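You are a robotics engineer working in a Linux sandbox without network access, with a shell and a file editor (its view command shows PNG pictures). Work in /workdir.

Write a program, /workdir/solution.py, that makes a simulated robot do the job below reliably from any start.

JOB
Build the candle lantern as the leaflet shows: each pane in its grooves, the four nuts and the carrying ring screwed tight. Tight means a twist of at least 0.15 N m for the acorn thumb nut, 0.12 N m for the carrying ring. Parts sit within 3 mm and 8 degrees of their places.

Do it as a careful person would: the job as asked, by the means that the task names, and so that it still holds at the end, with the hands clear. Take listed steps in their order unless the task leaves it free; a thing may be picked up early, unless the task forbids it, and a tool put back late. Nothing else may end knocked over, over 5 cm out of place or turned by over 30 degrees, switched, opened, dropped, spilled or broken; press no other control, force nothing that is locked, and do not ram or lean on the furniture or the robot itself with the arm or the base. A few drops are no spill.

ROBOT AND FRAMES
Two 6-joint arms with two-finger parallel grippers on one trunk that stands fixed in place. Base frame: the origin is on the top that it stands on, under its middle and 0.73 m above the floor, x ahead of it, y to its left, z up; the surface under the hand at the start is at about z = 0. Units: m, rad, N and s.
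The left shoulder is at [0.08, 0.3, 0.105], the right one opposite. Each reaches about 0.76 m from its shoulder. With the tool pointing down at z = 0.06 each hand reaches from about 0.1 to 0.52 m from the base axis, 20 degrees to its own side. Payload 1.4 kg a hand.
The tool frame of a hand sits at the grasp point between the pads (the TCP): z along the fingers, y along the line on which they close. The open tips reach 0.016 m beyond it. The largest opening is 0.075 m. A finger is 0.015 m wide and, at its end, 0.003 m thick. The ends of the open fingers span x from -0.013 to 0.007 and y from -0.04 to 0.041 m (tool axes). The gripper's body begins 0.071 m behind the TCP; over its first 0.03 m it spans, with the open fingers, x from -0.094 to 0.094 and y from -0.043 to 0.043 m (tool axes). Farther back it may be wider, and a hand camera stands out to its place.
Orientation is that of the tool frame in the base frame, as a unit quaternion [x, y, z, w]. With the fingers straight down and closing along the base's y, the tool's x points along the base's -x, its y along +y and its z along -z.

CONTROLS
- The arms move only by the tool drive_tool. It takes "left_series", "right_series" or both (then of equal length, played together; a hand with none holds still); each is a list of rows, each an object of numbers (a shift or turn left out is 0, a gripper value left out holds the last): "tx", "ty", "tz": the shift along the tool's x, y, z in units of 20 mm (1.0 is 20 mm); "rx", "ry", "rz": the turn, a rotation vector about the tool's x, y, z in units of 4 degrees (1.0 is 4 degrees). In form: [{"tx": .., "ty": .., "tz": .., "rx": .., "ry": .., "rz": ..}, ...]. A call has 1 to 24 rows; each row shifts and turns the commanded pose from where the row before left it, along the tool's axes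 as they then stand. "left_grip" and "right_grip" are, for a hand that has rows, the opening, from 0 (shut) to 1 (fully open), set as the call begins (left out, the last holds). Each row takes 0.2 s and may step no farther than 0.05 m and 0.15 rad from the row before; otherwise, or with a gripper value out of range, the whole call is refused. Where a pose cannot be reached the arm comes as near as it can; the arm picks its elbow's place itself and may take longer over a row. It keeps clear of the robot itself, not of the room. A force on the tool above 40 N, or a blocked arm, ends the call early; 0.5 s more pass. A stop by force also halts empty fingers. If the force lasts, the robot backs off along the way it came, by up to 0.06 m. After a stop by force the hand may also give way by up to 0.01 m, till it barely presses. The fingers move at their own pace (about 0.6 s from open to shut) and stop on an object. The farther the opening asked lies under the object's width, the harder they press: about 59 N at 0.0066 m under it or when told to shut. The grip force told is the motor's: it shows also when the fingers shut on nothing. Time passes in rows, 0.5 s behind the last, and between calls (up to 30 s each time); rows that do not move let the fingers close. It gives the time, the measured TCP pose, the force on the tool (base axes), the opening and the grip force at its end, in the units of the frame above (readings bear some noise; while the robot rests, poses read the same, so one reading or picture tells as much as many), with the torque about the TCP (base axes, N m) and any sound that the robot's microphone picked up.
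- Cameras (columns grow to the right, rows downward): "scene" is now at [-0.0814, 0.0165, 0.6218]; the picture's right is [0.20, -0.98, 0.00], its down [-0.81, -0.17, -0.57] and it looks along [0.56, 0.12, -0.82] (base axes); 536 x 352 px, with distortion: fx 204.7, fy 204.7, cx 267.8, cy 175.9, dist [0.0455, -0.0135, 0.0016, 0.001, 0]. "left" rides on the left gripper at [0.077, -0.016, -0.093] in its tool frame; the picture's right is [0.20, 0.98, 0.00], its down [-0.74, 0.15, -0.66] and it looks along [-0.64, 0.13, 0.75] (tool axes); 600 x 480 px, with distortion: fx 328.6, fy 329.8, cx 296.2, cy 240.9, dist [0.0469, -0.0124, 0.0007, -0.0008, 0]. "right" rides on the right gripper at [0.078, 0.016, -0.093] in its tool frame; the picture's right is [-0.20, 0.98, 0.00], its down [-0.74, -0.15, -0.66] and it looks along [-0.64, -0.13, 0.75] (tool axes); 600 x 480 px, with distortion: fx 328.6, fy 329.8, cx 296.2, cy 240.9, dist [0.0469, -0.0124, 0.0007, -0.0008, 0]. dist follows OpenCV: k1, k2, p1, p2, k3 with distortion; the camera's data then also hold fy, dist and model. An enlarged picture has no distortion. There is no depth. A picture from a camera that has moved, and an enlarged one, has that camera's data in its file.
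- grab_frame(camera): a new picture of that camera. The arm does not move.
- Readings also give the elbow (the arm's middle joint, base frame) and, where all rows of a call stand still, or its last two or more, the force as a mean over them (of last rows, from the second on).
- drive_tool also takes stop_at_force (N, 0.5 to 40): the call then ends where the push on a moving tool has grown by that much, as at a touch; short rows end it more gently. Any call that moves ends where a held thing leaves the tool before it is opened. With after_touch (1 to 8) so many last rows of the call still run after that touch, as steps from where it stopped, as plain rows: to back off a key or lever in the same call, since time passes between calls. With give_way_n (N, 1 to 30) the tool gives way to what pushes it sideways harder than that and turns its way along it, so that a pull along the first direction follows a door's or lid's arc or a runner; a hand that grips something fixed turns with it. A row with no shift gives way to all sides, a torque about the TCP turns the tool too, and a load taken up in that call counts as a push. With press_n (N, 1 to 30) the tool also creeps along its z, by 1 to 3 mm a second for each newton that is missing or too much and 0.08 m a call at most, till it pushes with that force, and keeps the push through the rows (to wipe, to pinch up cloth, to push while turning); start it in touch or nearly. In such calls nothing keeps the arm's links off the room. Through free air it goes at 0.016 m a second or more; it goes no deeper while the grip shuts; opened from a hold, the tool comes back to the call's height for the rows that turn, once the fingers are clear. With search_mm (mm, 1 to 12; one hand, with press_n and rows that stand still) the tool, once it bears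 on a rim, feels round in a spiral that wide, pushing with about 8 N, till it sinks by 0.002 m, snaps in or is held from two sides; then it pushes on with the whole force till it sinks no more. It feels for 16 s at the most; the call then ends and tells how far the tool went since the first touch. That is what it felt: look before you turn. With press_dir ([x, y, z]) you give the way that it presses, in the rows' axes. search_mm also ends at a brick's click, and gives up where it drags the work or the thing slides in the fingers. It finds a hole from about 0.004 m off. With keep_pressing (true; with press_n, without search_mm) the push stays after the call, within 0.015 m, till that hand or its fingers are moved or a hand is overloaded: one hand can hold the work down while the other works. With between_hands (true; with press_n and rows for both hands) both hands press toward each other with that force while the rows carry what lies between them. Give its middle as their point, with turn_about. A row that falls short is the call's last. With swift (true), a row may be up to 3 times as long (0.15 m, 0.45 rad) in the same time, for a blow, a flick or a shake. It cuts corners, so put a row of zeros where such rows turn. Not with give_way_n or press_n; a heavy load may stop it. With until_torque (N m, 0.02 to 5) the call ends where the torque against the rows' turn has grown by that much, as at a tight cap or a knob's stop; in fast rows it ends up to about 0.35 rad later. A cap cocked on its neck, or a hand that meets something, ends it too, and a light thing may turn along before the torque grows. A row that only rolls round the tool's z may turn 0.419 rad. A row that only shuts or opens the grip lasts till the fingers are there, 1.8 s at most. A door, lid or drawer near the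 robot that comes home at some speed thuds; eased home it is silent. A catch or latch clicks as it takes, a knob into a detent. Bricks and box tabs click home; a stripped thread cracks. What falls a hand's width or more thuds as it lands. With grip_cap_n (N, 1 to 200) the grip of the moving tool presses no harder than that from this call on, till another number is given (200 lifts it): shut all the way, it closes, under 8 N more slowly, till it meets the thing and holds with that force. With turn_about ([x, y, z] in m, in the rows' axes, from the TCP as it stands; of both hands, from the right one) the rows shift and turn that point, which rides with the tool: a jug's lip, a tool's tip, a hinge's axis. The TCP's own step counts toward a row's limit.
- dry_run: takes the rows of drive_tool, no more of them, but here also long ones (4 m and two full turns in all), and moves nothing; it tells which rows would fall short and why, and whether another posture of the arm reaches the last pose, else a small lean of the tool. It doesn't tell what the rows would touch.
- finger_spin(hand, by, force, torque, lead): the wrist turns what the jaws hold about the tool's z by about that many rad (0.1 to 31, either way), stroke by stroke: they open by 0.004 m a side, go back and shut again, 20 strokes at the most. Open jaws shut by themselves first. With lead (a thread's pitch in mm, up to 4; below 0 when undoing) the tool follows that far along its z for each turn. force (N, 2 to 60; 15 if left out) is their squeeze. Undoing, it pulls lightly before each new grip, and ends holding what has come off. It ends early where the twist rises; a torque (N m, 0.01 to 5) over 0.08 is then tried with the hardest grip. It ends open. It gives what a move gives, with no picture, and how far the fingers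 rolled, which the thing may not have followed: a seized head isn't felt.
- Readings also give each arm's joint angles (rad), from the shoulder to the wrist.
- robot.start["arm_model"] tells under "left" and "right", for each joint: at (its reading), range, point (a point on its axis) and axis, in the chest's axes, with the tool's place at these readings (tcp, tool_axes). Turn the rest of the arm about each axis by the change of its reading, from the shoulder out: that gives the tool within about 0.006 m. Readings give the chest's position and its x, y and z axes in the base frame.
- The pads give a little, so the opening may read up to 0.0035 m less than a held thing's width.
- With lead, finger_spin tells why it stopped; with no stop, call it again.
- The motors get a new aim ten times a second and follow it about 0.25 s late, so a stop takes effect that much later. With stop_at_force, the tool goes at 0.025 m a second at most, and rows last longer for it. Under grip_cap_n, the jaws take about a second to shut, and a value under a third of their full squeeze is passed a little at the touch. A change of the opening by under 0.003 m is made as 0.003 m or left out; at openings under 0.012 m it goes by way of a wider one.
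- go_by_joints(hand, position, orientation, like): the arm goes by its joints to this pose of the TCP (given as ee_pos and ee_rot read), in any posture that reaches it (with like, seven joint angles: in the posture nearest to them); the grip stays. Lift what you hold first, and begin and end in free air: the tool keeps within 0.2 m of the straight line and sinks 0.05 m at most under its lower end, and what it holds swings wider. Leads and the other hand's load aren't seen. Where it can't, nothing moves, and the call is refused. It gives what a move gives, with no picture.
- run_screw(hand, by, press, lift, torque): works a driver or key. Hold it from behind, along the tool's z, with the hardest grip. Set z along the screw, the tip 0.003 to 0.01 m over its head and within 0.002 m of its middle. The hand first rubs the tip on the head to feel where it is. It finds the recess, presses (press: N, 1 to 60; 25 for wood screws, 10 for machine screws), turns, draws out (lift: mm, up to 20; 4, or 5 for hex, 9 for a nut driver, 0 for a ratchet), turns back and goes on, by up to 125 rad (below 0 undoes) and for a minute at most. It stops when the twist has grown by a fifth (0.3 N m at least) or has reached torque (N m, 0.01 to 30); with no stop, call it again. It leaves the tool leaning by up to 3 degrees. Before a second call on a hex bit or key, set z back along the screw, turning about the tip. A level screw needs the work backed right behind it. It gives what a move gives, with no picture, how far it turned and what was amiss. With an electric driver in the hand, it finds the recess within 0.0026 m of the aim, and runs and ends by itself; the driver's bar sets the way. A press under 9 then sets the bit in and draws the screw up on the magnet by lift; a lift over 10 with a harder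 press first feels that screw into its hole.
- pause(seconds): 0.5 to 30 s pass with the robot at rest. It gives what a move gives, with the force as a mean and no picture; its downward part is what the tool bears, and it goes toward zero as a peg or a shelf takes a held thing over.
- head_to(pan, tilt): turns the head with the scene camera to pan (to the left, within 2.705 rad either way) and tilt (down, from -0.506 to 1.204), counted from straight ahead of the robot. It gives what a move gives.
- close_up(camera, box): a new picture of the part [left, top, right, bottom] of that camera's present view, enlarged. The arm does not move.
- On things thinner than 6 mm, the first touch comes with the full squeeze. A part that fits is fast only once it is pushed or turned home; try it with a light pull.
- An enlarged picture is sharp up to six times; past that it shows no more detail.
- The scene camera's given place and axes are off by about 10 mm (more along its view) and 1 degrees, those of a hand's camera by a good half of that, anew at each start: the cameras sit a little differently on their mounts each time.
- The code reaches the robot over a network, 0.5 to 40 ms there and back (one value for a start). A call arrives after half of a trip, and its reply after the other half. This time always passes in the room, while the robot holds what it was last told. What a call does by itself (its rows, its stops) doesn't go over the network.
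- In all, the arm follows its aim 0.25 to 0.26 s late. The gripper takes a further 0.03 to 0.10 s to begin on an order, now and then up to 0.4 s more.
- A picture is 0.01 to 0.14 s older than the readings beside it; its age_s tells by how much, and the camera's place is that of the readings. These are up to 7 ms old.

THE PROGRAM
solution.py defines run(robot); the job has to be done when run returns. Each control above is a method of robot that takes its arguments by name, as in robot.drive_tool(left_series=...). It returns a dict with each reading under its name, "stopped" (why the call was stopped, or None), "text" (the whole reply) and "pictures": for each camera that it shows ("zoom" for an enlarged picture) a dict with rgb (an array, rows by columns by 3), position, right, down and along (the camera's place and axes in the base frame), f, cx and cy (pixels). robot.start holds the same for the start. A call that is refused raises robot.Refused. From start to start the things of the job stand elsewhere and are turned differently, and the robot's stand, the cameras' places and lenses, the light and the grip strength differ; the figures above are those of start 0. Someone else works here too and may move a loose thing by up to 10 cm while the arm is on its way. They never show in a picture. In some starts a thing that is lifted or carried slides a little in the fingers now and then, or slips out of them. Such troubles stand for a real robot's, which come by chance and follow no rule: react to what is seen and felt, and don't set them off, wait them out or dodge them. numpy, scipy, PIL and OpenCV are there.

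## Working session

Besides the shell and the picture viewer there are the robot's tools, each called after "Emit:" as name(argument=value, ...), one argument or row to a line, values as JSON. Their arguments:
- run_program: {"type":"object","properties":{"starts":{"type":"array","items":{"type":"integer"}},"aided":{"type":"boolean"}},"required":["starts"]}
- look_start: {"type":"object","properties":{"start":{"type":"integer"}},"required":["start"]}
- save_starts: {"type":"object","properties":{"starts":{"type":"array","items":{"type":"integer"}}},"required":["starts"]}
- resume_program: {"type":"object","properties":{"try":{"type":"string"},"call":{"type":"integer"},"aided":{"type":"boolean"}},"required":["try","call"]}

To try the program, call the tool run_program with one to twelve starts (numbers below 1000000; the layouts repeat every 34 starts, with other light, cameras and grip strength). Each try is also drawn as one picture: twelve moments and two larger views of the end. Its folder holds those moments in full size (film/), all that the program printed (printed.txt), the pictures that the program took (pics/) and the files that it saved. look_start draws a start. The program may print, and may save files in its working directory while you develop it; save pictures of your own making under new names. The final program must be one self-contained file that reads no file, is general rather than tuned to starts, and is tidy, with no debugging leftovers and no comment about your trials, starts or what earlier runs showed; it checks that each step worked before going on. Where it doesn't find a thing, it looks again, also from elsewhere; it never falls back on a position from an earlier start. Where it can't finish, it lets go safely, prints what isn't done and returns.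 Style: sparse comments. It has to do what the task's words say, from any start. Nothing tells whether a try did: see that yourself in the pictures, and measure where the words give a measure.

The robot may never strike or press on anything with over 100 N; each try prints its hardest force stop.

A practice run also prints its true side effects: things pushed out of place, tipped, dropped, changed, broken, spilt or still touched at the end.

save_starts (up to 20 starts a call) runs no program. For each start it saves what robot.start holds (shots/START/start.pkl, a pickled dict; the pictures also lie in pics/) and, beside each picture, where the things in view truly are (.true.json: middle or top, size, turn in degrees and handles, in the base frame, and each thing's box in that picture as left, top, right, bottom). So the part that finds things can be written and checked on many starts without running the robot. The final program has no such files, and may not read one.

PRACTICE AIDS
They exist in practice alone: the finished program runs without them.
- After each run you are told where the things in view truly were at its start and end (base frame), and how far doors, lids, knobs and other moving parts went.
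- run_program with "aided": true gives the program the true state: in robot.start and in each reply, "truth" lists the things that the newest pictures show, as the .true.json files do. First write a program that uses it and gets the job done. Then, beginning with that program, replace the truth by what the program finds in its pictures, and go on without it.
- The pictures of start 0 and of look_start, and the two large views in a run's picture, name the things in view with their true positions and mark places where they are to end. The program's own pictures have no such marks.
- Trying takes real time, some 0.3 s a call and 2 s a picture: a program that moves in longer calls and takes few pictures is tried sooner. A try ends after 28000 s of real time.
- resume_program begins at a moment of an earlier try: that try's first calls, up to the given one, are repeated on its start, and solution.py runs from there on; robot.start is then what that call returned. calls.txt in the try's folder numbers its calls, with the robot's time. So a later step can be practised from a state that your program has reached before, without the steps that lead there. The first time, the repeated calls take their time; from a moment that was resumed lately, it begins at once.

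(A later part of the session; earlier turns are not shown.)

Emit:
run_program(
  starts=[27,28,95,96,61,62,14,16,17,22,20,31],
)

```text
start 27: the program ran to its end; ended at 1066 s after 593 calls; force stops 0; side effects: none; picture: runs/051_start27/film.png
truly, at the start (base frame, m): lantern base middle [0.083, 0.12, 0.079], turned -64.0 degrees; candle socket middle [0.676, 0.304, 0.018], turned 45.0 degrees; wax candle middle [0.36, -0.087, 0.032], turned 164.0 degrees; grooved corner post middle [0.462, 0.294, 0.01], turned -121.0 degrees; amber pane middle [0.176, 0.026, 0.067], turned -146.0 degrees; grooved corner post middle [0.6, 0.215, 0.01], turned -134.0 degrees; amber pane middle [0.202, -0.013, 0.067], turned -146.0 degrees; grooved corner post middle [0.537, 0.358, 0.01], turned -108.0 degrees; amber pane middle [0.223, -0.044, 0.067], turned -146.0 degrees; grooved corner post middle [0.656, 0.465, 0.01], turned -162.0 degrees; amber pane middle [0.246, -0.078, 0.067], turned -146.0 degrees; lantern roof middle [0.519, 0.079, 0.037], turned 38.0 degrees; acorn thumb nut middle [0.309, -0.14, 0.015], turned 124.0 degrees; acorn thumb nut middle [0.282, 0.063, 0.015], turned 61.0 degrees; acorn thumb nut middle [0.531, 0.225, 0.015], turned 41.0 degrees; acorn thumb nut middle [0.29, 0.243, 0.015], turned 128.0 degrees
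truly, at the end (base frame, m): lantern base middle [0.197, 0.14, 0.079], turned 27.0 degrees; candle socket middle [0.197, 0.14, 0.036], turned 89.0 degrees; wax candle middle [0.197, 0.141, 0.07], turned 134.0 degrees; grooved corner post middle [0.175, 0.07, 0.081], turned 27.0 degrees; amber pane middle [0.176, 0.026, 0.067], turned -146.0 degrees; grooved corner post middle [0.267, 0.117, 0.081], turned -153.0 degrees; amber pane middle [0.203, -0.013, 0.067], turned -146.0 degrees; grooved corner post middle [0.374, 0.335, 0.01], turned -78.0 degrees; amber pane middle [0.223, -0.044, 0.067], turned -146.0 degrees; grooved corner post middle [0.656, 0.465, 0.01], turned -162.0 degrees; amber pane middle [0.246, -0.079, 0.067], turned -146.0 degrees; lantern roof middle [0.519, 0.079, 0.037], turned 38.0 degrees; acorn thumb nut middle [0.309, -0.14, 0.015], turned 124.0 degrees; acorn thumb nut middle [0.251, 0.342, 0.011], turned 78.0 degrees; acorn thumb nut middle [0.531, 0.225, 0.015], turned 41.0 degrees; acorn thumb nut middle [0.347, 0.061, 0.015], turned 51.0 degrees
TROUBLE the nut slipped out of the fingers 115
TROUBLE the nut is not where it was 237
TROUBLE the nut is not where it was 252
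TROUBLE the post cannot be brought to its place 412
TROUBLE the post slipped out of the fingers 434
TROUBLE the post cannot be brought to its place 462
TROUBLE the post cannot be brought to its place 488
TROUBLE the post cannot be brought to its place 517
TROUBLE the post cannot be brought to its place 542
TROUBLE the post cannot be brought to its place 566
TROUBLE the post cannot be brought to its place 592
Stopped: the post cannot be brought to its place. Not done: 2 x post, 4 x pane, 1 x roof, 4 x nut, 1 x ring

start 28: the program ran to its end; ended at 1015 s after 654 calls; force stops 0; side effects: none; picture: runs/051_start28/film.png
truly, at the start (base frame, m): lantern base middle [0.298, 0.003, 0.079], turned -91.0 degrees; candle socket middle [0.224, 0.145, 0.018], turned -57.0 degrees; wax candle middle [0.468, 0.131, 0.032], turned 38.0 degrees; grooved corner post middle [0.272, 0.232, 0.01], turned -67.0 degrees; amber pane middle [0.19, -0.304, 0.024], turned -92.0 degrees; grooved corner post middle [0.338, 0.316, 0.01], turned -85.0 degrees; amber pane middle [0.269, -0.299, 0.067], turned -83.0 degrees; grooved corner post middle [0.389, 0.359, 0.01], turned -93.0 degrees; amber pane middle [0.32, -0.294, 0.067], turned -83.0 degrees; grooved corner post middle [0.261, 0.44, 0.01], turned -117.0 degrees; amber pane middle [0.354, -0.287, 0.067], turned -83.0 degrees; lantern roof middle [0.511, -0.1, 0.037], turned -73.0 degrees; acorn thumb nut middle [0.288, -0.148, 0.015], turned -179.0 degrees; acorn thumb nut middle [0.124, -0.021, 0.015], turned 150.0 degrees; acorn thumb nut middle [0.397, -0.006, 0.015], turned -38.0 degrees; acorn thumb nut middle [0.398, 0.125, 0.015], turned 34.0 degrees
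truly, at the end (base frame, m): lantern base middle [0.298, 0.003, 0.079], turned -91.0 degrees; grooved corner post middle [0.35, -0.05, 0.081], turned 180.0 degrees; grooved corner post middle [0.248, 0.056, 0.081], turned -2.0 degrees; amber pane middle [0.247, 0.003, 0.08], turned -91.0 degrees; grooved corner post middle [0.245, -0.049, 0.081], turned 90.0 degrees; amber pane middle [0.298, -0.049, 0.08], turned -1.0 degrees; lantern roof middle [0.298, 0.002, 0.18], turned -91.0 degrees; acorn thumb nut middle [0.288, -0.148, 0.015], turned -179.0 degrees; acorn thumb nut middle [0.124, -0.021, 0.015], turned 150.0 degrees; acorn thumb nut middle [0.227, -0.159, 0.015], turned -178.0 degrees; acorn thumb nut middle [0.398, 0.125, 0.015], turned 34.0 degrees; carrying ring middle [0.136, 0.044, 0.029], turned 14.0 degrees; pane rack middle [0.295, -0.296, 0.015], turned -83.0 degrees
TROUBLE the right arm finds no free way 565
enough 654

start 95: the program ran to its end; ended at 1157 s after 753 calls; force stops 0; side effects: none; picture: runs/051_start95/film.png
truly, at the start (base frame, m): lantern base middle [0.083, 0.12, 0.079], turned -64.0 degrees; candle socket middle [0.676, 0.304, 0.018], turned 45.0 degrees; wax candle middle [0.36, -0.087, 0.032], turned 164.0 degrees; grooved corner post middle [0.462, 0.294, 0.01], turned -121.0 degrees; amber pane middle [0.176, 0.026, 0.067], turned -146.0 degrees; grooved corner post middle [0.6, 0.215, 0.01], turned -134.0 degrees; amber pane middle [0.202, -0.013, 0.067], turned -146.0 degrees; grooved corner post middle [0.537, 0.358, 0.01], turned -108.0 degrees; amber pane middle [0.223, -0.044, 0.067], turned -146.0 degrees; grooved corner post middle [0.656, 0.465, 0.01], turned -162.0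 degrees; amber pane middle [0.246, -0.078, 0.067], turned -146.0 degrees; lantern roof middle [0.519, 0.079, 0.037], turned 38.0 degrees; acorn thumb nut middle [0.309, -0.14, 0.015], turned 124.0 degrees; acorn thumb nut middle [0.282, 0.063, 0.015], turned 61.0 degrees; acorn thumb nut middle [0.531, 0.225, 0.015], turned 41.0 degrees; acorn thumb nut middle [0.29, 0.243, 0.015], turned 128.0 degrees
truly, at the end (base frame, m): lantern base middle [0.284, 0.119, 0.079], turned -138.0 degrees; grooved corner post middle [0.279, 0.046, 0.081], turned 133.0 degrees; grooved corner post middle [0.357, 0.115, 0.081], turned 132.0 degrees; amber pane middle [0.318, 0.081, 0.08], turned -139.0 degrees; grooved corner post middle [0.21, 0.124, 0.081], turned -48.0 degrees; amber pane middle [0.249, 0.159, 0.08], turned -138.0 degrees; grooved corner post middle [0.288, 0.194, 0.081], turned -48.0 degrees; amber pane middle [0.245, 0.084, 0.08], turned -48.0 degrees; lantern roof middle [0.283, 0.118, 0.18], turned 42.0 degrees; acorn thumb nut middle [0.309, -0.14, 0.015], turned 124.0 degrees; acorn thumb nut middle [0.302, 0.337, 0.015], turned 131.0 degrees; acorn thumb nut middle [0.531, 0.225, 0.015], turned 41.0 degrees; acorn thumb nut middle [0.374, 0.014, 0.015], turned 171.0 degrees; carrying ring middle [0.437, 0.218, 0.029], turned -163.0 degrees; pane rack middle [0.213, -0.028, 0.015], turned -146.0 degrees
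TROUBLE the post is out of reach 437
enough 753

start 96: the program ran to its end; ended at 1208 s after 812 calls; force stops 0; side effects: none; picture: runs/051_start96/film.png
truly, at the start (base frame, m): lantern base middle [0.298, 0.003, 0.079], turned -91.0 degrees; candle socket middle [0.224, 0.145, 0.018], turned -57.0 degrees; wax candle middle [0.468, 0.131, 0.032], turned 38.0 degrees; grooved corner post middle [0.272, 0.232, 0.01], turned -67.0 degrees; amber pane middle [0.19, -0.304, 0.024], turned -92.0 degrees; grooved corner post middle [0.338, 0.316, 0.01], turned -85.0 degrees; amber pane middle [0.269, -0.299, 0.067], turned -83.0 degrees; grooved corner post middle [0.389, 0.359, 0.01], turned -93.0 degrees; amber pane middle [0.32, -0.294, 0.067], turned -83.0 degrees; grooved corner post middle [0.261, 0.44, 0.01], turned -117.0 degrees; amber pane middle [0.354, -0.287, 0.067], turned -83.0 degrees; lantern roof middle [0.511, -0.1, 0.037], turned -73.0 degrees; acorn thumb nut middle [0.288, -0.148, 0.015], turned -179.0 degrees; acorn thumb nut middle [0.124, -0.021, 0.015], turned 150.0 degrees; acorn thumb nut middle [0.397, -0.006, 0.015], turned -38.0 degrees; acorn thumb nut middle [0.398, 0.125, 0.015], turned 34.0 degrees
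truly, at the end (base frame, m): lantern base middle [0.298, 0.003, 0.079], turned -91.0 degrees; grooved corner post middle [0.245, -0.049, 0.081], turned -1.0 degrees; grooved corner post middle [0.35, -0.05, 0.081], turned 179.0 degrees; amber pane middle [0.247, 0.003, 0.08], turned -91.0 degrees; grooved corner post middle [0.248, 0.056, 0.081], turned -1.0 degrees; amber pane middle [0.299, -0.05, 0.08], turned -1.0 degrees; lantern roof middle [0.299, 0.002, 0.18], turned -90.0 degrees; acorn thumb nut middle [0.288, -0.148, 0.015], turned -179.0 degrees; acorn thumb nut middle [0.124, -0.021, 0.015], turned 150.0 degrees; acorn thumb nut middle [0.398, 0.125, 0.015], turned 34.0 degrees; carrying ring middle [0.136, 0.044, 0.029], turned 14.0 degrees; pane rack middle [0.305, -0.298, 0.015], turned -81.0 degrees
TROUBLE the candle slipped out of the fingers 114
TROUBLE the candle cannot be brought to its place 143
TROUBLE the nut slipped out of the fingers 217
TROUBLE the post was missed by the fingers 255
TROUBLE the post is not where it was 274
TROUBLE the post is not where it was 292
enough 812

start 61: the program ran to its end; ended at 974 s after 584 calls; force stops 0; side effects: none; picture: runs/051_start61/film.png
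truly, at the start (base frame, m): lantern base middle [0.083, 0.12, 0.079], turned -64.0 degrees; candle socket middle [0.676, 0.304, 0.018], turned 45.0 degrees; wax candle middle [0.36, -0.087, 0.032], turned 164.0 degrees; grooved corner post middle [0.462, 0.294, 0.01], turned -121.0 degrees; amber pane middle [0.176, 0.026, 0.067], turned -146.0 degrees; grooved corner post middle [0.6, 0.215, 0.01], turned -134.0 degrees; amber pane middle [0.202, -0.013, 0.067], turned -146.0 degrees; grooved corner post middle [0.537, 0.358, 0.01], turned -108.0 degrees; amber pane middle [0.223, -0.044, 0.067], turned -146.0 degrees; grooved corner post middle [0.656, 0.465, 0.01], turned -162.0 degrees; amber pane middle [0.246, -0.078, 0.067], turned -146.0 degrees; lantern roof middle [0.519, 0.079, 0.037], turned 38.0 degrees; acorn thumb nut middle [0.309, -0.14, 0.015], turned 124.0 degrees; acorn thumb nut middle [0.282, 0.063, 0.015], turned 61.0 degrees; acorn thumb nut middle [0.531, 0.225, 0.015], turned 41.0 degrees; acorn thumb nut middle [0.29, 0.243, 0.015], turned 128.0 degrees
truly, at the end (base frame, m): lantern base middle [0.225, 0.161, 0.079], turned 34.0 degrees; candle socket middle [0.225, 0.161, 0.036], turned -127.0 degrees; wax candle middle [0.224, 0.161, 0.07], turned -125.0 degrees; grooved corner post middle [0.211, 0.088, 0.081], turned 124.0 degrees; amber pane middle [0.177, 0.026, 0.067], turned -147.0 degrees; grooved corner post middle [0.297, 0.147, 0.081], turned 127.0 degrees; amber pane middle [0.203, -0.013, 0.067], turned -147.0 degrees; grooved corner post middle [0.152, 0.175, 0.081], turned -56.0 degrees; amber pane middle [0.223, -0.044, 0.067], turned -147.0 degrees; grooved corner post middle [0.276, 0.389, 0.01], turned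 -149.0 degrees; amber pane middle [0.246, -0.079, 0.067], turned -147.0 degrees; lantern roof middle [0.519, 0.079, 0.037], turned 38.0 degrees; acorn thumb nut middle [0.309, -0.14, 0.015], turned 124.0 degrees; acorn thumb nut middle [0.282, 0.063, 0.015], turned 61.0 degrees; acorn thumb nut middle [0.531, 0.225, 0.015], turned 41.0 degrees; acorn thumb nut middle [0.346, 0.064, 0.015], turned 87.0 degrees
TROUBLE the socket slipped out of the fingers 132
TROUBLE the post is out of reach 393
TROUBLE the post cannot be brought to its place 424
TROUBLE the post cannot be brought to its place 450
TROUBLE the post cannot be brought to its place 477
TROUBLE the post cannot be brought to its place 501
TROUBLE the post cannot be brought to its place 527
TROUBLE the post cannot be brought to its place 554
TROUBLE the post cannot be brought to its place 582
Stopped: the post cannot be brought to its place. Not done: 1 x post, 4 x pane, 1 x roof, 4 x nut, 1 x ring

start 62: the program ran to its end; ended at 1021 s after 711 calls; force stops 0; side effects: none; picture: runs/051_start62/film.png
truly, at the start (base frame, m): lantern base middle [0.298, 0.003, 0.079], turned -91.0 degrees; candle socket middle [0.224, 0.145, 0.018], turned -57.0 degrees; wax candle middle [0.468, 0.131, 0.032], turned 38.0 degrees; grooved corner post middle [0.272, 0.232, 0.01], turned -67.0 degrees; amber pane middle [0.19, -0.304, 0.024], turned -92.0 degrees; grooved corner post middle [0.338, 0.316, 0.01], turned -85.0 degrees; amber pane middle [0.269, -0.299, 0.067], turned -83.0 degrees; grooved corner post middle [0.389, 0.359, 0.01], turned -93.0 degrees; amber pane middle [0.32, -0.294, 0.067], turned -83.0 degrees; grooved corner post middle [0.261, 0.44, 0.01], turned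 -117.0 degrees; amber pane middle [0.354, -0.287, 0.067], turned -83.0 degrees; lantern roof middle [0.511, -0.1, 0.037], turned -73.0 degrees; acorn thumb nut middle [0.288, -0.148, 0.015], turned -179.0 degrees; acorn thumb nut middle [0.124, -0.021, 0.015], turned 150.0 degrees; acorn thumb nut middle [0.397, -0.006, 0.015], turned -38.0 degrees; acorn thumb nut middle [0.398, 0.125, 0.015], turned 34.0 degrees
truly, at the end (base frame, m): lantern base middle [0.299, 0.003, 0.079], turned -91.0 degrees; grooved corner post middle [0.246, -0.049, 0.081], turned -1.0 degrees; amber pane middle [0.246, 0.004, 0.08], turned -91.0 degrees; grooved corner post middle [0.248, 0.056, 0.081], turned -2.0 degrees; lantern roof middle [0.298, 0.003, 0.18], turned -1.0 degrees; acorn thumb nut middle [0.288, -0.148, 0.015], turned -179.0 degrees; acorn thumb nut middle [0.124, -0.021, 0.015], turned 150.0 degrees; acorn thumb nut middle [0.279, 0.162, 0.015], turned 54.0 degrees; acorn thumb nut middle [0.398, 0.125, 0.015], turned 34.0 degrees; carrying ring middle [0.136, 0.044, 0.029], turned 14.0 degrees; pane rack middle [0.295, -0.296, 0.015], turned -83.0 degrees; lantern leaflet middle [0.693, 0.273, 0.133], turned -91.0 degrees
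TROUBLE the left camera does not find the base and the roof in their places 38
TROUBLE the right arm finds no free way 577
TROUBLE the roof slipped out of the fingers 665
enough 711

start 14: the program ran to its end; ended at 1031 s after 673 calls; force stops 0; side effects: none; picture: runs/051_start14/film.png
truly, at the start (base frame, m): lantern base middle [0.157, 0.059, 0.079], turned 175.0 degrees; candle socket middle [0.397, 0.154, 0.018], turned -73.0 degrees; wax candle middle [0.096, 0.173, 0.032], turned 48.0 degrees; grooved corner post middle [0.227, 0.157, 0.01], turned -89.0 degrees; amber pane middle [0.227, -0.388, 0.067], turned -77.0 degrees; grooved corner post middle [0.302, 0.268, 0.01], turned -92.0 degrees; amber pane middle [0.273, -0.378, 0.067], turned -77.0 degrees; grooved corner post middle [0.294, 0.316, 0.01], turned -88.0 degrees; amber pane middle [0.309, -0.37, 0.067], turned -77.0 degrees; grooved corner post middle [0.17, 0.398, 0.01], turned -126.0 degrees; amber pane middle [0.35, -0.361, 0.067], turned -77.0 degrees; lantern roof middle [0.326, -0.007, 0.037], turned 94.0 degrees; acorn thumb nut middle [0.444, -0.022, 0.015], turned -113.0 degrees; acorn thumb nut middle [0.219, -0.045, 0.015], turned -49.0 degrees; acorn thumb nut middle [0.346, -0.224, 0.015], turned 134.0 degrees; acorn thumb nut middle [0.134, -0.192, 0.015], turned -136.0 degrees
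truly, at the end (base frame, m): lantern base middle [0.206, 0.045, 0.079], turned 156.0 degrees; wax candle middle [0.206, 0.046, 0.07], turned 19.0 degrees; grooved corner post middle [0.276, 0.072, 0.081], turned -114.0 degrees; amber pane middle [0.159, 0.067, 0.08], turned 66.0 degrees; grooved corner post middle [0.233, -0.024, 0.081], turned 156.0 degrees; amber pane middle [0.186, -0.004, 0.08], turned -24.0 degrees; grooved corner post middle [0.137, 0.019, 0.081], turned -25.0 degrees; amber pane middle [0.229, 0.092, 0.08], turned -24.0 degrees; grooved corner post middle [0.18, 0.115, 0.081], turned -114.0 degrees; amber pane middle [0.254, 0.025, 0.08], turned 66.0 degrees; lantern roof middle [0.207, 0.046, 0.18], turned 156.0 degrees; acorn thumb nut middle [0.444, -0.022, 0.015], turned -113.0 degrees; acorn thumb nut middle [0.328, -0.087, 0.015], turned 29.0 degrees; acorn thumb nut middle [0.346, -0.224, 0.015], turned 134.0 degrees; acorn thumb nut middle [0.134, -0.192, 0.015], turned -136.0 degrees; carrying ring middle [0.318, -0.169, 0.029], turned 85.0 degrees
enough 673

start 16: the program ran to its end; ended at 915 s after 633 calls; force stops 0; side effects: none; picture: runs/051_start16/film.png
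truly, at the start (base frame, m): lantern base middle [0.173, -0.044, 0.079], turned 14.0 degrees; candle socket middle [-0.002, 0.136, 0.018], turned -110.0 degrees; wax candle middle [0.424, 0.226, 0.032], turned -146.0 degrees; grooved corner post middle [0.178, 0.19, 0.01], turned -65.0 degrees; amber pane middle [0.312, -0.159, 0.067], turned -76.0 degrees; grooved corner post middle [0.186, 0.312, 0.01], turned -81.0 degrees; amber pane middle [0.358, -0.147, 0.067], turned -76.0 degrees; grooved corner post middle [0.247, 0.359, 0.01], turned -90.0 degrees; amber pane middle [0.394, -0.139, 0.067], turned -76.0 degrees; grooved corner post middle [0.312, 0.411, 0.01], turned -83.0 degrees; amber pane middle [0.435, -0.129, 0.067], turned -76.0 degrees; lantern roof middle [0.373, 0.092, 0.037], turned 79.0 degrees; acorn thumb nut middle [0.037, -0.112, 0.015], turned 71.0 degrees; acorn thumb nut middle [0.063, -0.056, 0.015], turned -85.0 degrees; acorn thumb nut middle [-0.035, -0.17, 0.015], turned 107.0 degrees; acorn thumb nut middle [0.087, 0.073, 0.015], turned -120.0 degrees
truly, at the end (base frame, m): lantern base middle [0.197, -0.042, 0.079], turned 27.0 degrees; grooved corner post middle [0.219, 0.029, 0.081], turned -62.0 degrees; amber pane middle [0.222, -0.088, 0.08], turned -153.0 degrees; grooved corner post middle [0.175, -0.113, 0.081], turned 28.0 degrees; amber pane middle [0.151, -0.067, 0.08], turned -63.0 degrees; grooved corner post middle [0.127, -0.019, 0.081], turned -62.0 degrees; amber pane middle [0.174, 0.005, 0.08], turned -153.0 degrees; grooved corner post middle [0.268, -0.065, 0.081], turned -153.0 degrees; lantern roof middle [0.196, -0.043, 0.18], turned 27.0 degrees; acorn thumb nut middle [-0.01, -0.145, 0.015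], turned 81.0 degrees; acorn thumb nut middle [0.274, 0.164, 0.015], turned 16.0 degrees; acorn thumb nut middle [-0.035, -0.17, 0.015], turned 107.0 degrees; acorn thumb nut middle [0.087, 0.073, 0.015], turned -120.0 degrees; carrying ring middle [0.181, -0.291, 0.029], turned -169.0 degrees; pane rack middle [0.376, -0.143, 0.015], turned -76.0 degrees
TROUBLE the nut is not where it was 71
enough 633

start 17: the program ran to its end; ended at 898 s after 581 calls; force stops 0; side effects: none; picture: runs/051_start17/film.png
truly, at the start (base frame, m): lantern base middle [0.144, -0.077, 0.079], turned -86.0 degrees; candle socket middle [0.14, -0.212, 0.018], turned -85.0 degrees; wax candle middle [0.336, -0.361, 0.032], turned -150.0 degrees; grooved corner post middle [0.305, 0.053, 0.01], turned -88.0 degrees; amber pane middle [0.385, -0.481, 0.067], turned -95.0 degrees; grooved corner post middle [0.466, 0.051, 0.01], turned -86.0 degrees; amber pane middle [0.432, -0.486, 0.067], turned -95.0 degrees; grooved corner post middle [0.424, 0.13, 0.01], turned -95.0 degrees; amber pane middle [0.468, -0.489, 0.067], turned -95.0 degrees; grooved corner post middle [0.285, 0.251, 0.01], turned -87.0 degrees; amber pane middle [0.51, -0.493, 0.067], turned -95.0 degrees; lantern roof middle [0.349, -0.145, 0.037], turned -90.0 degrees; acorn thumb nut middle [0.276, -0.347, 0.015], turned 70.0 degrees; acorn thumb nut middle [0.152, -0.565, 0.015], turned 59.0 degrees; acorn thumb nut middle [0.445, -0.052, 0.015], turned 171.0 degrees; acorn thumb nut middle [0.552, -0.319, 0.015], turned -179.0 degrees
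truly, at the end (base frame, m): lantern base middle [0.198, -0.047, 0.079], turned -41.0 degrees; wax candle middle [0.199, -0.046, 0.07], turned -69.0 degrees; grooved corner post middle [0.192, 0.028, 0.081], turned -41.0 degrees; amber pane middle [0.238, -0.079, 0.08], turned 50.0 degrees; grooved corner post middle [0.203, -0.12, 0.081], turned 139.0 degrees; amber pane middle [0.232, -0.007, 0.08], turned -41.0 degrees; grooved corner post middle [0.271, -0.04, 0.081], turned 138.0 degrees; amber pane middle [0.164, -0.087, 0.08], turned -41.0 degrees; grooved corner post middle [0.124, -0.052, 0.081], turned -41.0 degrees; amber pane middle [0.159, -0.012, 0.08], turned 50.0 degrees; lantern roof middle [0.198, -0.046, 0.18], turned -131.0 degrees; acorn thumb nut middle [0.276, -0.347, 0.015], turned 70.0 degrees; acorn thumb nut middle [0.445, -0.052, 0.015], turned 171.0 degrees; acorn thumb nut middle [0.552, -0.319, 0.015], turned -179.0 degrees; carrying ring middle [0.28, -0.263, 0.029], turned 36.0 degrees; lantern leaflet middle [0.644, -0.012, 0.133], turned -90.0 degrees
enough 581

start 22: the program ran to its end; ended at 1030 s after 682 calls; force stops 0; side effects: none; picture: runs/051_start22/film.png
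truly, at the start (base frame, m): lantern base middle [0.312, -0.138, 0.079], turned -91.0 degrees; candle socket middle [0.108, 0.053, 0.018], turned -112.0 degrees; wax candle middle [0.091, -0.146, 0.032], turned 18.0 degrees; grooved corner post middle [0.295, 0.064, 0.01], turned -90.0 degrees; amber pane middle [0.177, -0.496, 0.067], turned -57.0 degrees; grooved corner post middle [0.221, 0.127, 0.01], turned -91.0 degrees; amber pane middle [0.217, -0.471, 0.067], turned -57.0 degrees; grooved corner post middle [0.478, 0.115, 0.01], turned -58.0 degrees; amber pane middle [0.248, -0.451, 0.067], turned -57.0 degrees; grooved corner post middle [0.44, 0.245, 0.01], turned -65.0 degrees; lantern roof middle [0.477, -0.027, 0.037], turned -9.0 degrees; acorn thumb nut middle [0.275, -0.017, 0.015], turned 4.0 degrees; acorn thumb nut middle [0.381, -0.243, 0.015], turned 116.0 degrees; acorn thumb nut middle [0.195, -0.281, 0.015], turned -150.0 degrees; acorn thumb nut middle [0.485, -0.215, 0.015], turned -74.0 degrees; carrying ring middle [0.288, -0.251, 0.029], turned 56.0 degrees
truly, at the end (base frame, m): lantern base middle [0.319, -0.123, 0.079], turned -78.0 degrees; grooved corner post middle [0.381, -0.163, 0.081], turned 103.0 degrees; amber pane middle [0.33, -0.173, 0.08], turned 12.0 degrees; grooved corner post middle [0.279, -0.185, 0.081], turned 102.0 degrees; grooved corner post middle [0.257, -0.082, 0.081], turned -77.0 degrees; amber pane middle [0.268, -0.134, 0.08], turned -78.0 degrees; grooved corner post middle [0.359, -0.061, 0.081], turned -78.0 degrees; amber pane middle [0.309, -0.072, 0.08], turned 11.0 degrees; lantern roof middle [0.319, -0.123, 0.18], turned 12.0 degrees; acorn thumb nut middle [0.329, 0.14, 0.015],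 turned 72.0 degrees; acorn thumb nut middle [0.195, -0.281, 0.015], turned -150.0 degrees; carrying ring middle [0.288, -0.251, 0.029], turned 56.0 degrees; pane rack middle [0.232, -0.461, 0.015], turned -57.0 degrees; lantern leaflet middle [0.685, 0.052, 0.133], turned -95.0 degrees
TROUBLE the socket slipped out of the fingers 117
TROUBLE the post slipped out of the fingers 356
enough 682

start 20: the program ran to its end; ended at 1126 s after 723 calls; force stops 0; side effects: none; picture: runs/051_start20/film.png
truly, at the start (base frame, m): lantern base middle [0.266, -0.01, 0.079], turned -14.0 degrees; candle socket middle [0.109, -0.166, 0.018], turned -156.0 degrees; wax candle middle [0.141, 0.197, 0.032], turned 120.0 degrees; grooved corner post middle [0.458, 0.157, 0.01], turned -85.0 degrees; amber pane middle [0.316, -0.385, 0.067], turned -104.0 degrees; grooved corner post middle [0.299, 0.13, 0.01], turned -105.0 degrees; amber pane middle [0.362, -0.396, 0.067], turned -104.0 degrees; grooved corner post middle [0.417, 0.235, 0.01], turned -83.0 degrees; amber pane middle [0.397, -0.405, 0.067], turned -104.0 degrees; grooved corner post middle [0.479, 0.286, 0.01], turned -96.0 degrees; amber pane middle [0.438, -0.415, 0.067], turned -104.0 degrees; lantern roof middle [0.473, 0.04, 0.037], turned -6.0 degrees; acorn thumb nut middle [0.373, -0.203, 0.015], turned -142.0 degrees; acorn thumb nut middle [0.176, -0.313, 0.015], turned -128.0 degrees; acorn thumb nut middle [0.376, -0.121, 0.015], turned -179.0 degrees; acorn thumb nut middle [0.428, -0.146, 0.015], turned -74.0 degrees
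truly, at the end (base frame, m): lantern base middle [0.266, -0.008, 0.079], turned -14.0 degrees; grooved corner post middle [0.229, 0.055, 0.081], turned -14.0 degrees; amber pane middle [0.216, 0.006, 0.08], turned 75.0 degrees; grooved corner post middle [0.304, -0.072, 0.081], turned 165.0 degrees; amber pane middle [0.254, -0.059, 0.08], turned -14.0 degrees; grooved corner post middle [0.202, -0.046, 0.081], turned -13.0 degrees; lantern roof middle [0.266, -0.008, 0.18], turned 76.0 degrees; acorn thumb nut middle [0.373, -0.203, 0.015], turned -142.0 degrees; acorn thumb nut middle [0.176, -0.313, 0.015], turned -128.0 degrees; acorn thumb nut middle [0.376, -0.121, 0.015], turned -179.0 degrees; carrying ring middle [0.52, -0.132, 0.029], turned 55.0 degrees; pane rack middle [0.381, -0.401, 0.015], turned -104.0 degrees
TROUBLE the socket slipped out of the fingers 80
TROUBLE the socket was missed by the fingers 106
TROUBLE the post slipped out of the fingers 256
enough 723

start 31: the program ran to its end; ended at 413 s after 217 calls; force stops 0; side effects: none; picture: runs/051_start31/film.png
truly, at the start (base frame, m): lantern base middle [0.157, -0.12, 0.079], turned -86.0 degrees; candle socket middle [0.159, 0.039, 0.018], turned 151.0 degrees; wax candle middle [0.142, 0.302, 0.032], turned -106.0 degrees; grooved corner post middle [0.313, 0.251, 0.01], turned -78.0 degrees; amber pane middle [0.411, -0.188, 0.067], turned -91.0 degrees; grooved corner post middle [0.324, 0.318, 0.01], turned -95.0 degrees; amber pane middle [0.459, -0.189, 0.067], turned -91.0 degrees; grooved corner post middle [0.333, 0.369, 0.01], turned -92.0 degrees; amber pane middle [0.495, -0.19, 0.067], turned -91.0 degrees; grooved corner post middle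 [0.278, 0.462, 0.01], turned -94.0 degrees; amber pane middle [0.537, -0.191, 0.067], turned -91.0 degrees; lantern roof middle [0.462, 0.087, 0.037], turned -90.0 degrees; acorn thumb nut middle [0.38, -0.295, 0.015], turned -156.0 degrees; acorn thumb nut middle [0.291, 0.17, 0.015], turned -178.0 degrees; acorn thumb nut middle [0.31, 0.121, 0.015], turned -82.0 degrees; acorn thumb nut middle [0.277, -0.105, 0.015], turned -59.0 degrees
truly, at the end (base frame, m): lantern base middle [0.255, -0.078, 0.079], turned -50.0 degrees; candle socket middle [0.255, -0.078, 0.036], turned 85.0 degrees; wax candle middle [0.142, 0.302, 0.032], turned -106.0 degrees; grooved corner post middle [0.313, 0.251, 0.01], turned -78.0 degrees; amber pane middle [0.411, -0.188, 0.067], turned -91.0 degrees; grooved corner post middle [0.324, 0.318, 0.01], turned -95.0 degrees; amber pane middle [0.459, -0.189, 0.067], turned -91.0 degrees; grooved corner post middle [0.333, 0.369, 0.01], turned -92.0 degrees; amber pane middle [0.495, -0.19, 0.067], turned -91.0 degrees; grooved corner post middle [0.278, 0.462, 0.01], turned -94.0 degrees; amber pane middle [0.537, -0.191, 0.067], turned -91.0 degrees; lantern roof middle [0.462, 0.087, 0.037], turned -90.0 degrees; acorn thumb nut middle [0.38, -0.295, 0.015], turned -156.0 degrees; acorn thumb nut middle [0.291, 0.17, 0.015], turned -178.0 degrees; acorn thumb nut middle [0.31, 0.121, 0.015], turned -82.0 degrees; acorn thumb nut middle [0.351, 0.073, 0.015], turned -55.0 degrees
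TROUBLE the left arm falls short 150
TROUBLE the left arm falls short 161
TROUBLE the left arm falls short 170
TROUBLE the left arm falls short 179
TROUBLE the left arm falls short 188
TROUBLE the left arm falls short 197
TROUBLE the left arm falls short 206
TROUBLE the left arm falls short 215
Stopped: the left arm falls short. Not done: 1 x candle, 4 x post, 4 x pane, 1 x roof, 4 x nut, 1 x ring
```

```bash
cd /workdir; grep -n '!!' runs/051_start31/log.txt | head -20; echo; grep -nE 'site|drag|!!' runs/051_start27/log.txt | head -40; echo; grep -nE 'site|drag|!!' runs/051_start61/log.txt | head -40
```

```text
86:   !! 150 drive_tool None ["left hand out of reach, approached as far as the arm can: row 21 (row 21: the arm would meet the robot's body; short by 0.003 m and 0.017 rad)"]
98:   !! 161 drive_tool None ["left hand out of reach, approached as far as the arm can: row 22 (row 22: the arm would meet the robot's body; short by 0.006 m and 0.017 rad)"]
110:   !! 170 drive_tool None ["left hand out of reach, approached as far as the arm can: row 21 (row 21: the arm would meet the robot's body; short by 0.006 m and 0.035 rad)"]
122:   !! 179 drive_tool None ["left hand out of reach, approached as far as the arm can: row 20 (row 20: the arm would meet the robot's body; short by 0.008 m and 0.052 rad)"]
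134:   !! 188 drive_tool None ["left hand out of reach, approached as far as the arm can: row 20 (row 20: the arm would meet the robot's body; short by 0.005 m and 0.052 rad)"]
146:   !! 197 drive_tool None ["left hand out of reach, approached as far as the arm can: row 20 (row 20: the arm would meet the robot's body; short by 0.007 m and 0.035 rad)"]
158:   !! 206 drive_tool None ["left hand out of reach, approached as far as the arm can: row 20 (row 20: the arm would meet the robot's body; short by 0.004 m and 0.017 rad)"]
170:   !! 215 drive_tool None ["left hand out of reach, approached as far as the arm can: row 20 (row 20: the arm would meet the robot's body; short by 0.007 m and 0.017 rad)"]

22:[95 c69 296s cpu40] site 0 [0.09 0.12] 26.988
23:[96 c69 297s cpu41] drag [0.21 0.18] -14.031 [] right 0.114
51:   !! 115 drive_tool stopped in row 8 (left hand): the held thing left the tool; the commanded pose is now the measured one []
61:[202 c126 440s cpu57] site 0 [0.09 0.12] 26.992
62:[203 c126 440s cpu57] drag [0.22 0.16] 109.892 [] left 0.114
79:[224 c139 490s cpu58] dragged [-8.3  5.1  2.7] [  1.75 -11.17  -1.21   3.22   0.6    0.19]
89:[288 c151 522s cpu74] site 0 [0.2  0.14] 117.349
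137:[363 c232 689s cpu82] site 0 [0.2  0.14] 117.346
298:   !! 434 drive_tool stopped in row 9 (left hand): the held thing left the tool; the commanded pose is now the measured one []

23:[96 c70 308s cpu45] site 0 [0.09 0.12] 27.34
24:[97 c70 310s cpu45] drag [0.24 0.18] 122.168 ['nut'] left 0.114
47:[128 c95 401s cpu48] dragged [-9.4 -2.4  4.5] [ -0.74 -14.34  -1.25   4.58   0.34  -0.24]
57:[164 c107 445s cpu62] site 0 [0.23 0.16] 125.004
72:   !! 132 drive_tool stopped in row 8 (left hand): the held thing left the tool; the commanded pose is now the measured one []
125:[292 c202 665s cpu81] site 0 [0.23 0.16] 124.897
```

```bash
cd /workdir; cat src/78_site.py; wc -l src/*.py
```

```text
# ------------------------------------------------------ the lantern's place

class Step:
    """A step of the leaflet: its seats, each in all its equal turns, and how its parts get there."""

    def __init__(self, seats, height, guide_top, limit, turns=STILL):
        self.seats, self.limit, self.turns = above(seats, height), limit, turns
        self.entry, self.top = guide_top - height, max(ROD_TOP, guide_top) + 0.014 - height
        depth = min(0.013, self.entry + 0.002 if len(turns) > 1 else self.entry - 0.002)
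        self.depths = np.linspace(depth, 0.004, int(depth / 0.004))[::-1]


STEPS = {"socket": Step(ROUND[None], FLOOR, PEG_TOP, 0.0004),
         "candle": Step(ROUND[None], FLOOR + CUP_FLOOR, FLOOR + CUP_TOP, 0.0004),
         "post": Step(CORNERS[:, None], FLOOR, ROD_TOP, 0.0003),
         "pane": Step(SIDES[:, None] @ TWO_WAYS, FLOOR, EAVES, 0.0003),
         "roof": Step(FOUR_WAYS[None], EAVES, ROD_TOP, 0.0003),
         "nut": Step(CORNERS[:, None] @ ROUND, SEAT_HEIGHT["nut"] + THREADS["nut"], ROD_TOP, 0.0003, FIRST_TURN),
         "ring": Step(ROUND[None], SEAT_HEIGHT["ring"] + THREADS["ring"], EAVES + STUD_TOP, 0.0003, FIRST_TURN)}
WALLS = plain((-66, 66, -66, 66, 0, 150), (-25, 25, -25, 25, 150, 205))
ROD_GRIPS = (ROUND[:, None] @ pinch([70, 110], degrees(35, 60, 5), 5)).reshape(-1, 4, 4)
ROD_GAP = 0.028
DRAG_RADIUS = 0.074
RAKES = (shift(0.04, 0, -0.002) @ tool(0, degrees(20, 55, 5))[:, None] @ FOUR_WAYS[1::2] @ shift(z=-0.016)).reshape(-1, 4, 4)
RAKE_GAP = 0.003
RACK_SHIFT, RACK_TURN = 0.04, 24 * DEG


@functools.cache
def hardest_tasks():
    """For each seat on the lantern's rim, the tool's ways to it that keep clear of the lantern, in the base's frame."""
    built, tasks = [Frame("base", shape=SHAPES["base"])], []
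    for name, step in STEPS.items():
        parts = [Frame(name, T, shape=SHAPES[name]) for T in step.seats[:, 0]]
        if len(parts) == 4:
            ways, points = tool_ways(name, step.seats[0], step.top, step.turns), cloud_of(built + parts[1:])
            ways = ways[HOLDS[name].allows(ways)]
            tools = ways.reshape(-1, 4, 4)
            room = [shape.nearest(T, points) - margin for side in (1, -1)
                    for T, shape, margin in gripper(side, tools, HOLDS[name].gap, 0.008)]
            ways = ways[np.min(room, 0).reshape(len(ways), -1).min(1) > 0.006]
            tasks += list(FOUR_WAYS[:, None, None] @ ways[::len(ways) // 100 + 1, [0, ways.shape[1] // 2, -1]])
        built += parts
    return tasks


def dragged(pose, rods, pulls, steps=10):
    """The poses that the base goes through when rods (given in its frame) are pulled straight."""
    poses = [np.tile(pose, (len(rods), 1, 1))]
    for _ in range(steps):
        lever = (poses[-1][:, :3, :3] @ rods[:, :3, 3:])[..., 0]
        spin = np.cross(lever, pulls / steps) / (DRAG_RADIUS ** 2 + 2 * ROD_AT ** 2)
        x, y, _ = (poses[-1][:, :3, 3] + pulls / steps - np.cross(spin, lever)).T
        poses.append(flat(x, y, yaw_of(poses[-1]) + spin[:, Z]))
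    return np.stack(poses, 1)


def is_movable(thing):
    return thing.name in HOLDS and thing.name != "pane"


class Arranger(Screwer):
    """Slides the base to where the arms reach all round it, and clears the table next to it."""

    def open_seats(self, name):
        taken = [f.T[:3, 3] for f in self.seated(name)]
        return np.concatenate([T for T in STEPS[name].seats if all(norm(T[0, :2, 3] - p[:2]) > 0.02 for p in taken)])

    def site_rating(self, poses, least=0):
        """The ease of the hardest step with the base at any of these poses, as long as that is above the least."""
        for pose, ways in itertools.product(poses, hardest_tasks()):
            if max(comfort(side, joints_for(side, pose @ ways)).max() for side in (1, -1)) < least:
                return 0
        rating = 1
        for pose, ways in itertools.product(poses, hardest_tasks()):
            rating = min(rating, max(self.ease(arm, pose @ ways, 0.03, self.things).max() for arm in self.arms))
            if rating < least:
                return 0
        return rating

    def in_the_way(self, body, way):
        things = [f for f in self.things if not f.under(body)]
        rooms = [body.shape.nearest(way, cloud_of([f])) for f in things]
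        return [f for f, room in zip(things, rooms) if room.min() < min(0.008, room[0] - 0.002)]

    def rod_grip(self, way, rod):
        """The ease, the arm and the grip for dragging the base along this way."""
        grips, plans = rod @ ROD_GRIPS, []
        for arm in self.arms:
            ease = self.ease(arm, backed(way[0] @ grips[:, None], np.array([0, HOVER / 2, HOVER])), ROD_GAP, ())
            some = np.flatnonzero(ease > 0.3)
            ways = backed(way[[5, -1, -1]] @ grips[some, None], np.array([0, 0, HOVER]))
            ease[some] = np.minimum(ease[some], self.ease(arm, ways, ROD_GAP, [self.base]))
            k = np.argmax(np.minimum(ease, 0.8) - 3 * grips[:, 2, 3] + 0.05 * ease)
            plans.append((ease[k], arm, grips[k]))
        return max(plans, key=first_of)

    def plan_drag(self):
        """The cheapest drag to a good place: the base's way, the things in it, the arm and its grip."""
        count = 2500
        rods = self.rng.choice(CORNERS, count)
        ways = dragged(self.base.T, rods, self.rng.normal(size=(count, 3)) * self.rng.uniform(0.01, 0.13, (count, 1)) * [1, 1, 0])
        x, y = ways[:, -1, :2, 3].T
        lengths = norm((ways[:, -1] - ways[:, 0])[:, :2, 3]) + 0.05 * abs(wrap(yaw_of(ways[:, -1]) - yaw_of(ways[:, 0])))
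        best, plan = 0.5, None
        for k in np.argsort(lengths):
            if abs(x[k] - 0.265) > 0.075 or abs(y[k]) > 0.12 or lengths[k] > best:
                continue
            blockers = self.in_the_way(self.base, ways[k])
            cost = lengths[k] + sum(0.06 if is_movable(f) else 1 for f in blockers)
            least = max(0.55, 0.75 - (best - cost) / 0.4)
            rating = cost < best and self.site_rating(ways[k, -1] @ turn(Z, degrees(-5, 5, 5)), least)
            if rating:
                ease, arm, grip = self.rod_grip(ways[k], rods[k])
                if ease > 0.4:
                    best, plan = cost + 0.4 * max(0, 0.75 - rating) - 0.005, (ways[k], blockers, arm, grip)
        return plan or self.plan_detour(rods, ways)

    def plan_detour(self, rods, ways):
        """A drag past what cannot be moved, toward the middle of the table."""
        before, after = (norm((ways[:, k, :2, 3] - (0.28, 0)) * (1, 0.5)) for k in (0, -1))
        for k in np.argsort(after)[:np.sum(after < before - 0.03)]:
            blockers = self.in_the_way(self.base, ways[k])
            if all(map(is_movable, blockers)):
                ease, arm, grip = self.rod_grip(ways[k], rods[k])
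                if ease > 0.4:
                    return ways[k], blockers, arm, grip
        return None

    def drag(self, arm, way, grip):
        base = self.base
        if self.approach(arm, base, grip, ROD_GAP, backed):
            arm.grip(0, 30)
            if 0.002 < arm.gap < 0.008:
                arm.follow(base.T @ inv(way[0]) @ way @ grip, 0.15, stop_at_force=30)
                log("dragged", arm.force, mmdeg(to_twist(inv(way[-1] @ grip) @ arm.hand.pose)))
                base.T = way[norm((way @ grip - arm.hand.pose)[:, :3, 3]).argmin()]
                arm.glide(arm.hand.pose)
            arm.grip(ROD_GAP)
        arm.glide(backed(arm.commanded, HOVER))

    def make_room(self, way, blockers=()):
        """Moves away the parts that are in the base's way or would be hard to reach once the walls are up."""
        walls = Frame("walls", way[-1], shape=WALLS)
        for part in [f for name in ("post", "roof", "nut", "ring", "socket", "candle") for f in self.loose(name)]:
            later = 0
            if part not in blockers:
                things = self.things
                self.things = [f for f in things if f is not self.base] + [walls]
                later = best_ease(self.beginnings(part))
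                self.things = things
            log("room", part.name, later)
            if later < 0.85:
                self.relocate(part, np.clip(1.3 * later, 0.2, 0.95), taken=apply(way[::5], WALLS.cloud[::3]).reshape(-1, 3))

    def place_base(self, least):
        for attempt in range(4):
            log("site", self.site_rating([self.base.T]), self.base.T[:2, 3], yaw_of(self.base.T) / DEG)
            plan = not self.site_rating([self.base.T], least * (1 - 0.16 * attempt)) and self.plan_drag()
            if not plan:
                break
            way, blockers, arm, grip = plan
            log("drag", way[-1, :2, 3], yaw_of(way[-1]) / DEG, [f.name for f in blockers], arm.name, grip[2, 3])
            self.make_room(way, blockers)
            self.drag(arm, way, grip)
            self.survey()

    def rake(self, post):
        """Draws a post that no grip can reach sideways toward the middle of the table, with nearly shut fingers."""
        middle, out = centre(post), np.cross(post.pose[:3, Z], [0, 0, 1])
        out *= np.sign(out @ (middle - (0.28, 0, 0)))
        pulls = shift(*np.outer(-out, np.linspace(0, 0.15, 16)))
        while len(pulls) > 5 and self.in_the_way(post, pulls @ post.pose):
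            pulls = pulls[:-1]
        hooks = shift(*middle) @ turn(Z, np.arctan2(out[Y], out[X])) @ RAKES
        arm = self.left if middle[Y] > 0 else self.right
        ease = np.minimum(self.ease(arm, stacked(hooks, HOVER), RAKE_GAP, ()), self.ease(arm, pulls @ hooks[:, None], RAKE_GAP, [post]))
        log("rake", len(pulls), ease)
        if ease.max() > 0.2:
            if self.approach(arm, post, inv(post.pose) @ hooks[np.minimum(ease, 0.5).argmax()], RAKE_GAP):
                arm.follow(pulls @ arm.commanded, 0.15)
                post.put(pulls[-3] @ post.pose)
            self.rise(arm, HOVER)
        raise Lost(post, "is out of reach")

    def pane_eases(self, rack, pose):
        """How easily each pane could be taken, with the rack at this pose."""
        before, rack.T = rack.T, pose
        eases = {f: best_ease(self.beginnings(f)) for f in self.loose("pane") if f.parent is rack}
        rack.T = before
        return eases

    def place_rack(self, home):
        """Draws the rack a little nearer by a pane, and turns it, where some panes are out of reach."""
        for _ in range(3):
            rack = self.loose("rack")[0]
            eases = self.pane_eases(rack, rack.T)
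            if min(eases.values(), default=1) > 0.2 or max(eases.values()) < 0.2:
                return
            toward = unit((SHOULDER[1 if home[Y, 3] > 0 else -1] - home)[:3, 3] * (1, 1, 0))
            goal = max(shift(*RACK_SHIFT * toward) @ home @ turn(Z, np.array([RACK_TURN, -RACK_TURN])),
                       key=lambda pose: sum(np.minimum(list(self.pane_eases(rack, pose).values()), 0.4)))
            way, pane = between(rack.T, goal, np.linspace(0, 1, 11)), max(eases, key=eases.get)
            for part in [f for f in self.in_the_way(rack, way) if f in self.loose(f.name) and f.name in HOLDS]:
                self.relocate(part, taken=apply(goal, rack.shape.cloud))
            choice, hold = max(self.beginnings(pane), key=lambda choice: choice.ease.max()), HOLDS["pane"]
            arm, slot, moves = choice.arm, pane.T, way @ inv(rack.T)
            good = slack(arm.side, arm.joints(moves @ (choice.poses @ hold.grips)[:, None])) > 0.03
            steps = np.cumprod(good, 1).sum(1) * (choice.ease > 0.2)
            self.seize(choice, np.argmax(steps + choice.ease), pane)
            log("rack", choice.ease.max(), steps.max())
            arm.grip(0, hold.force)
            arm.follow(moves[:steps.max()] @ arm.commanded, 0.1)
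            arm.glide(arm.hand.pose)
            self.let_go(arm)
            rack.T, pane.parent, pane.T = way[steps.max() - 1], rack, slot
            self.rise(arm, HOVER)
            self.survey()
   154 src/10_geom.py
   251 src/20_shapes.py
   299 src/30_vision.py
    40 src/35_kin.py
   287 src/40_arm.py
   235 src/50_detect.py
   330 src/60_bench.py
    71 src/65_scout.py
   459 src/70_handle.py
   194 src/75_fit.py
   110 src/77_screw.py
   218 src/78_site.py
   172 src/80_job.py
  2820 total
```

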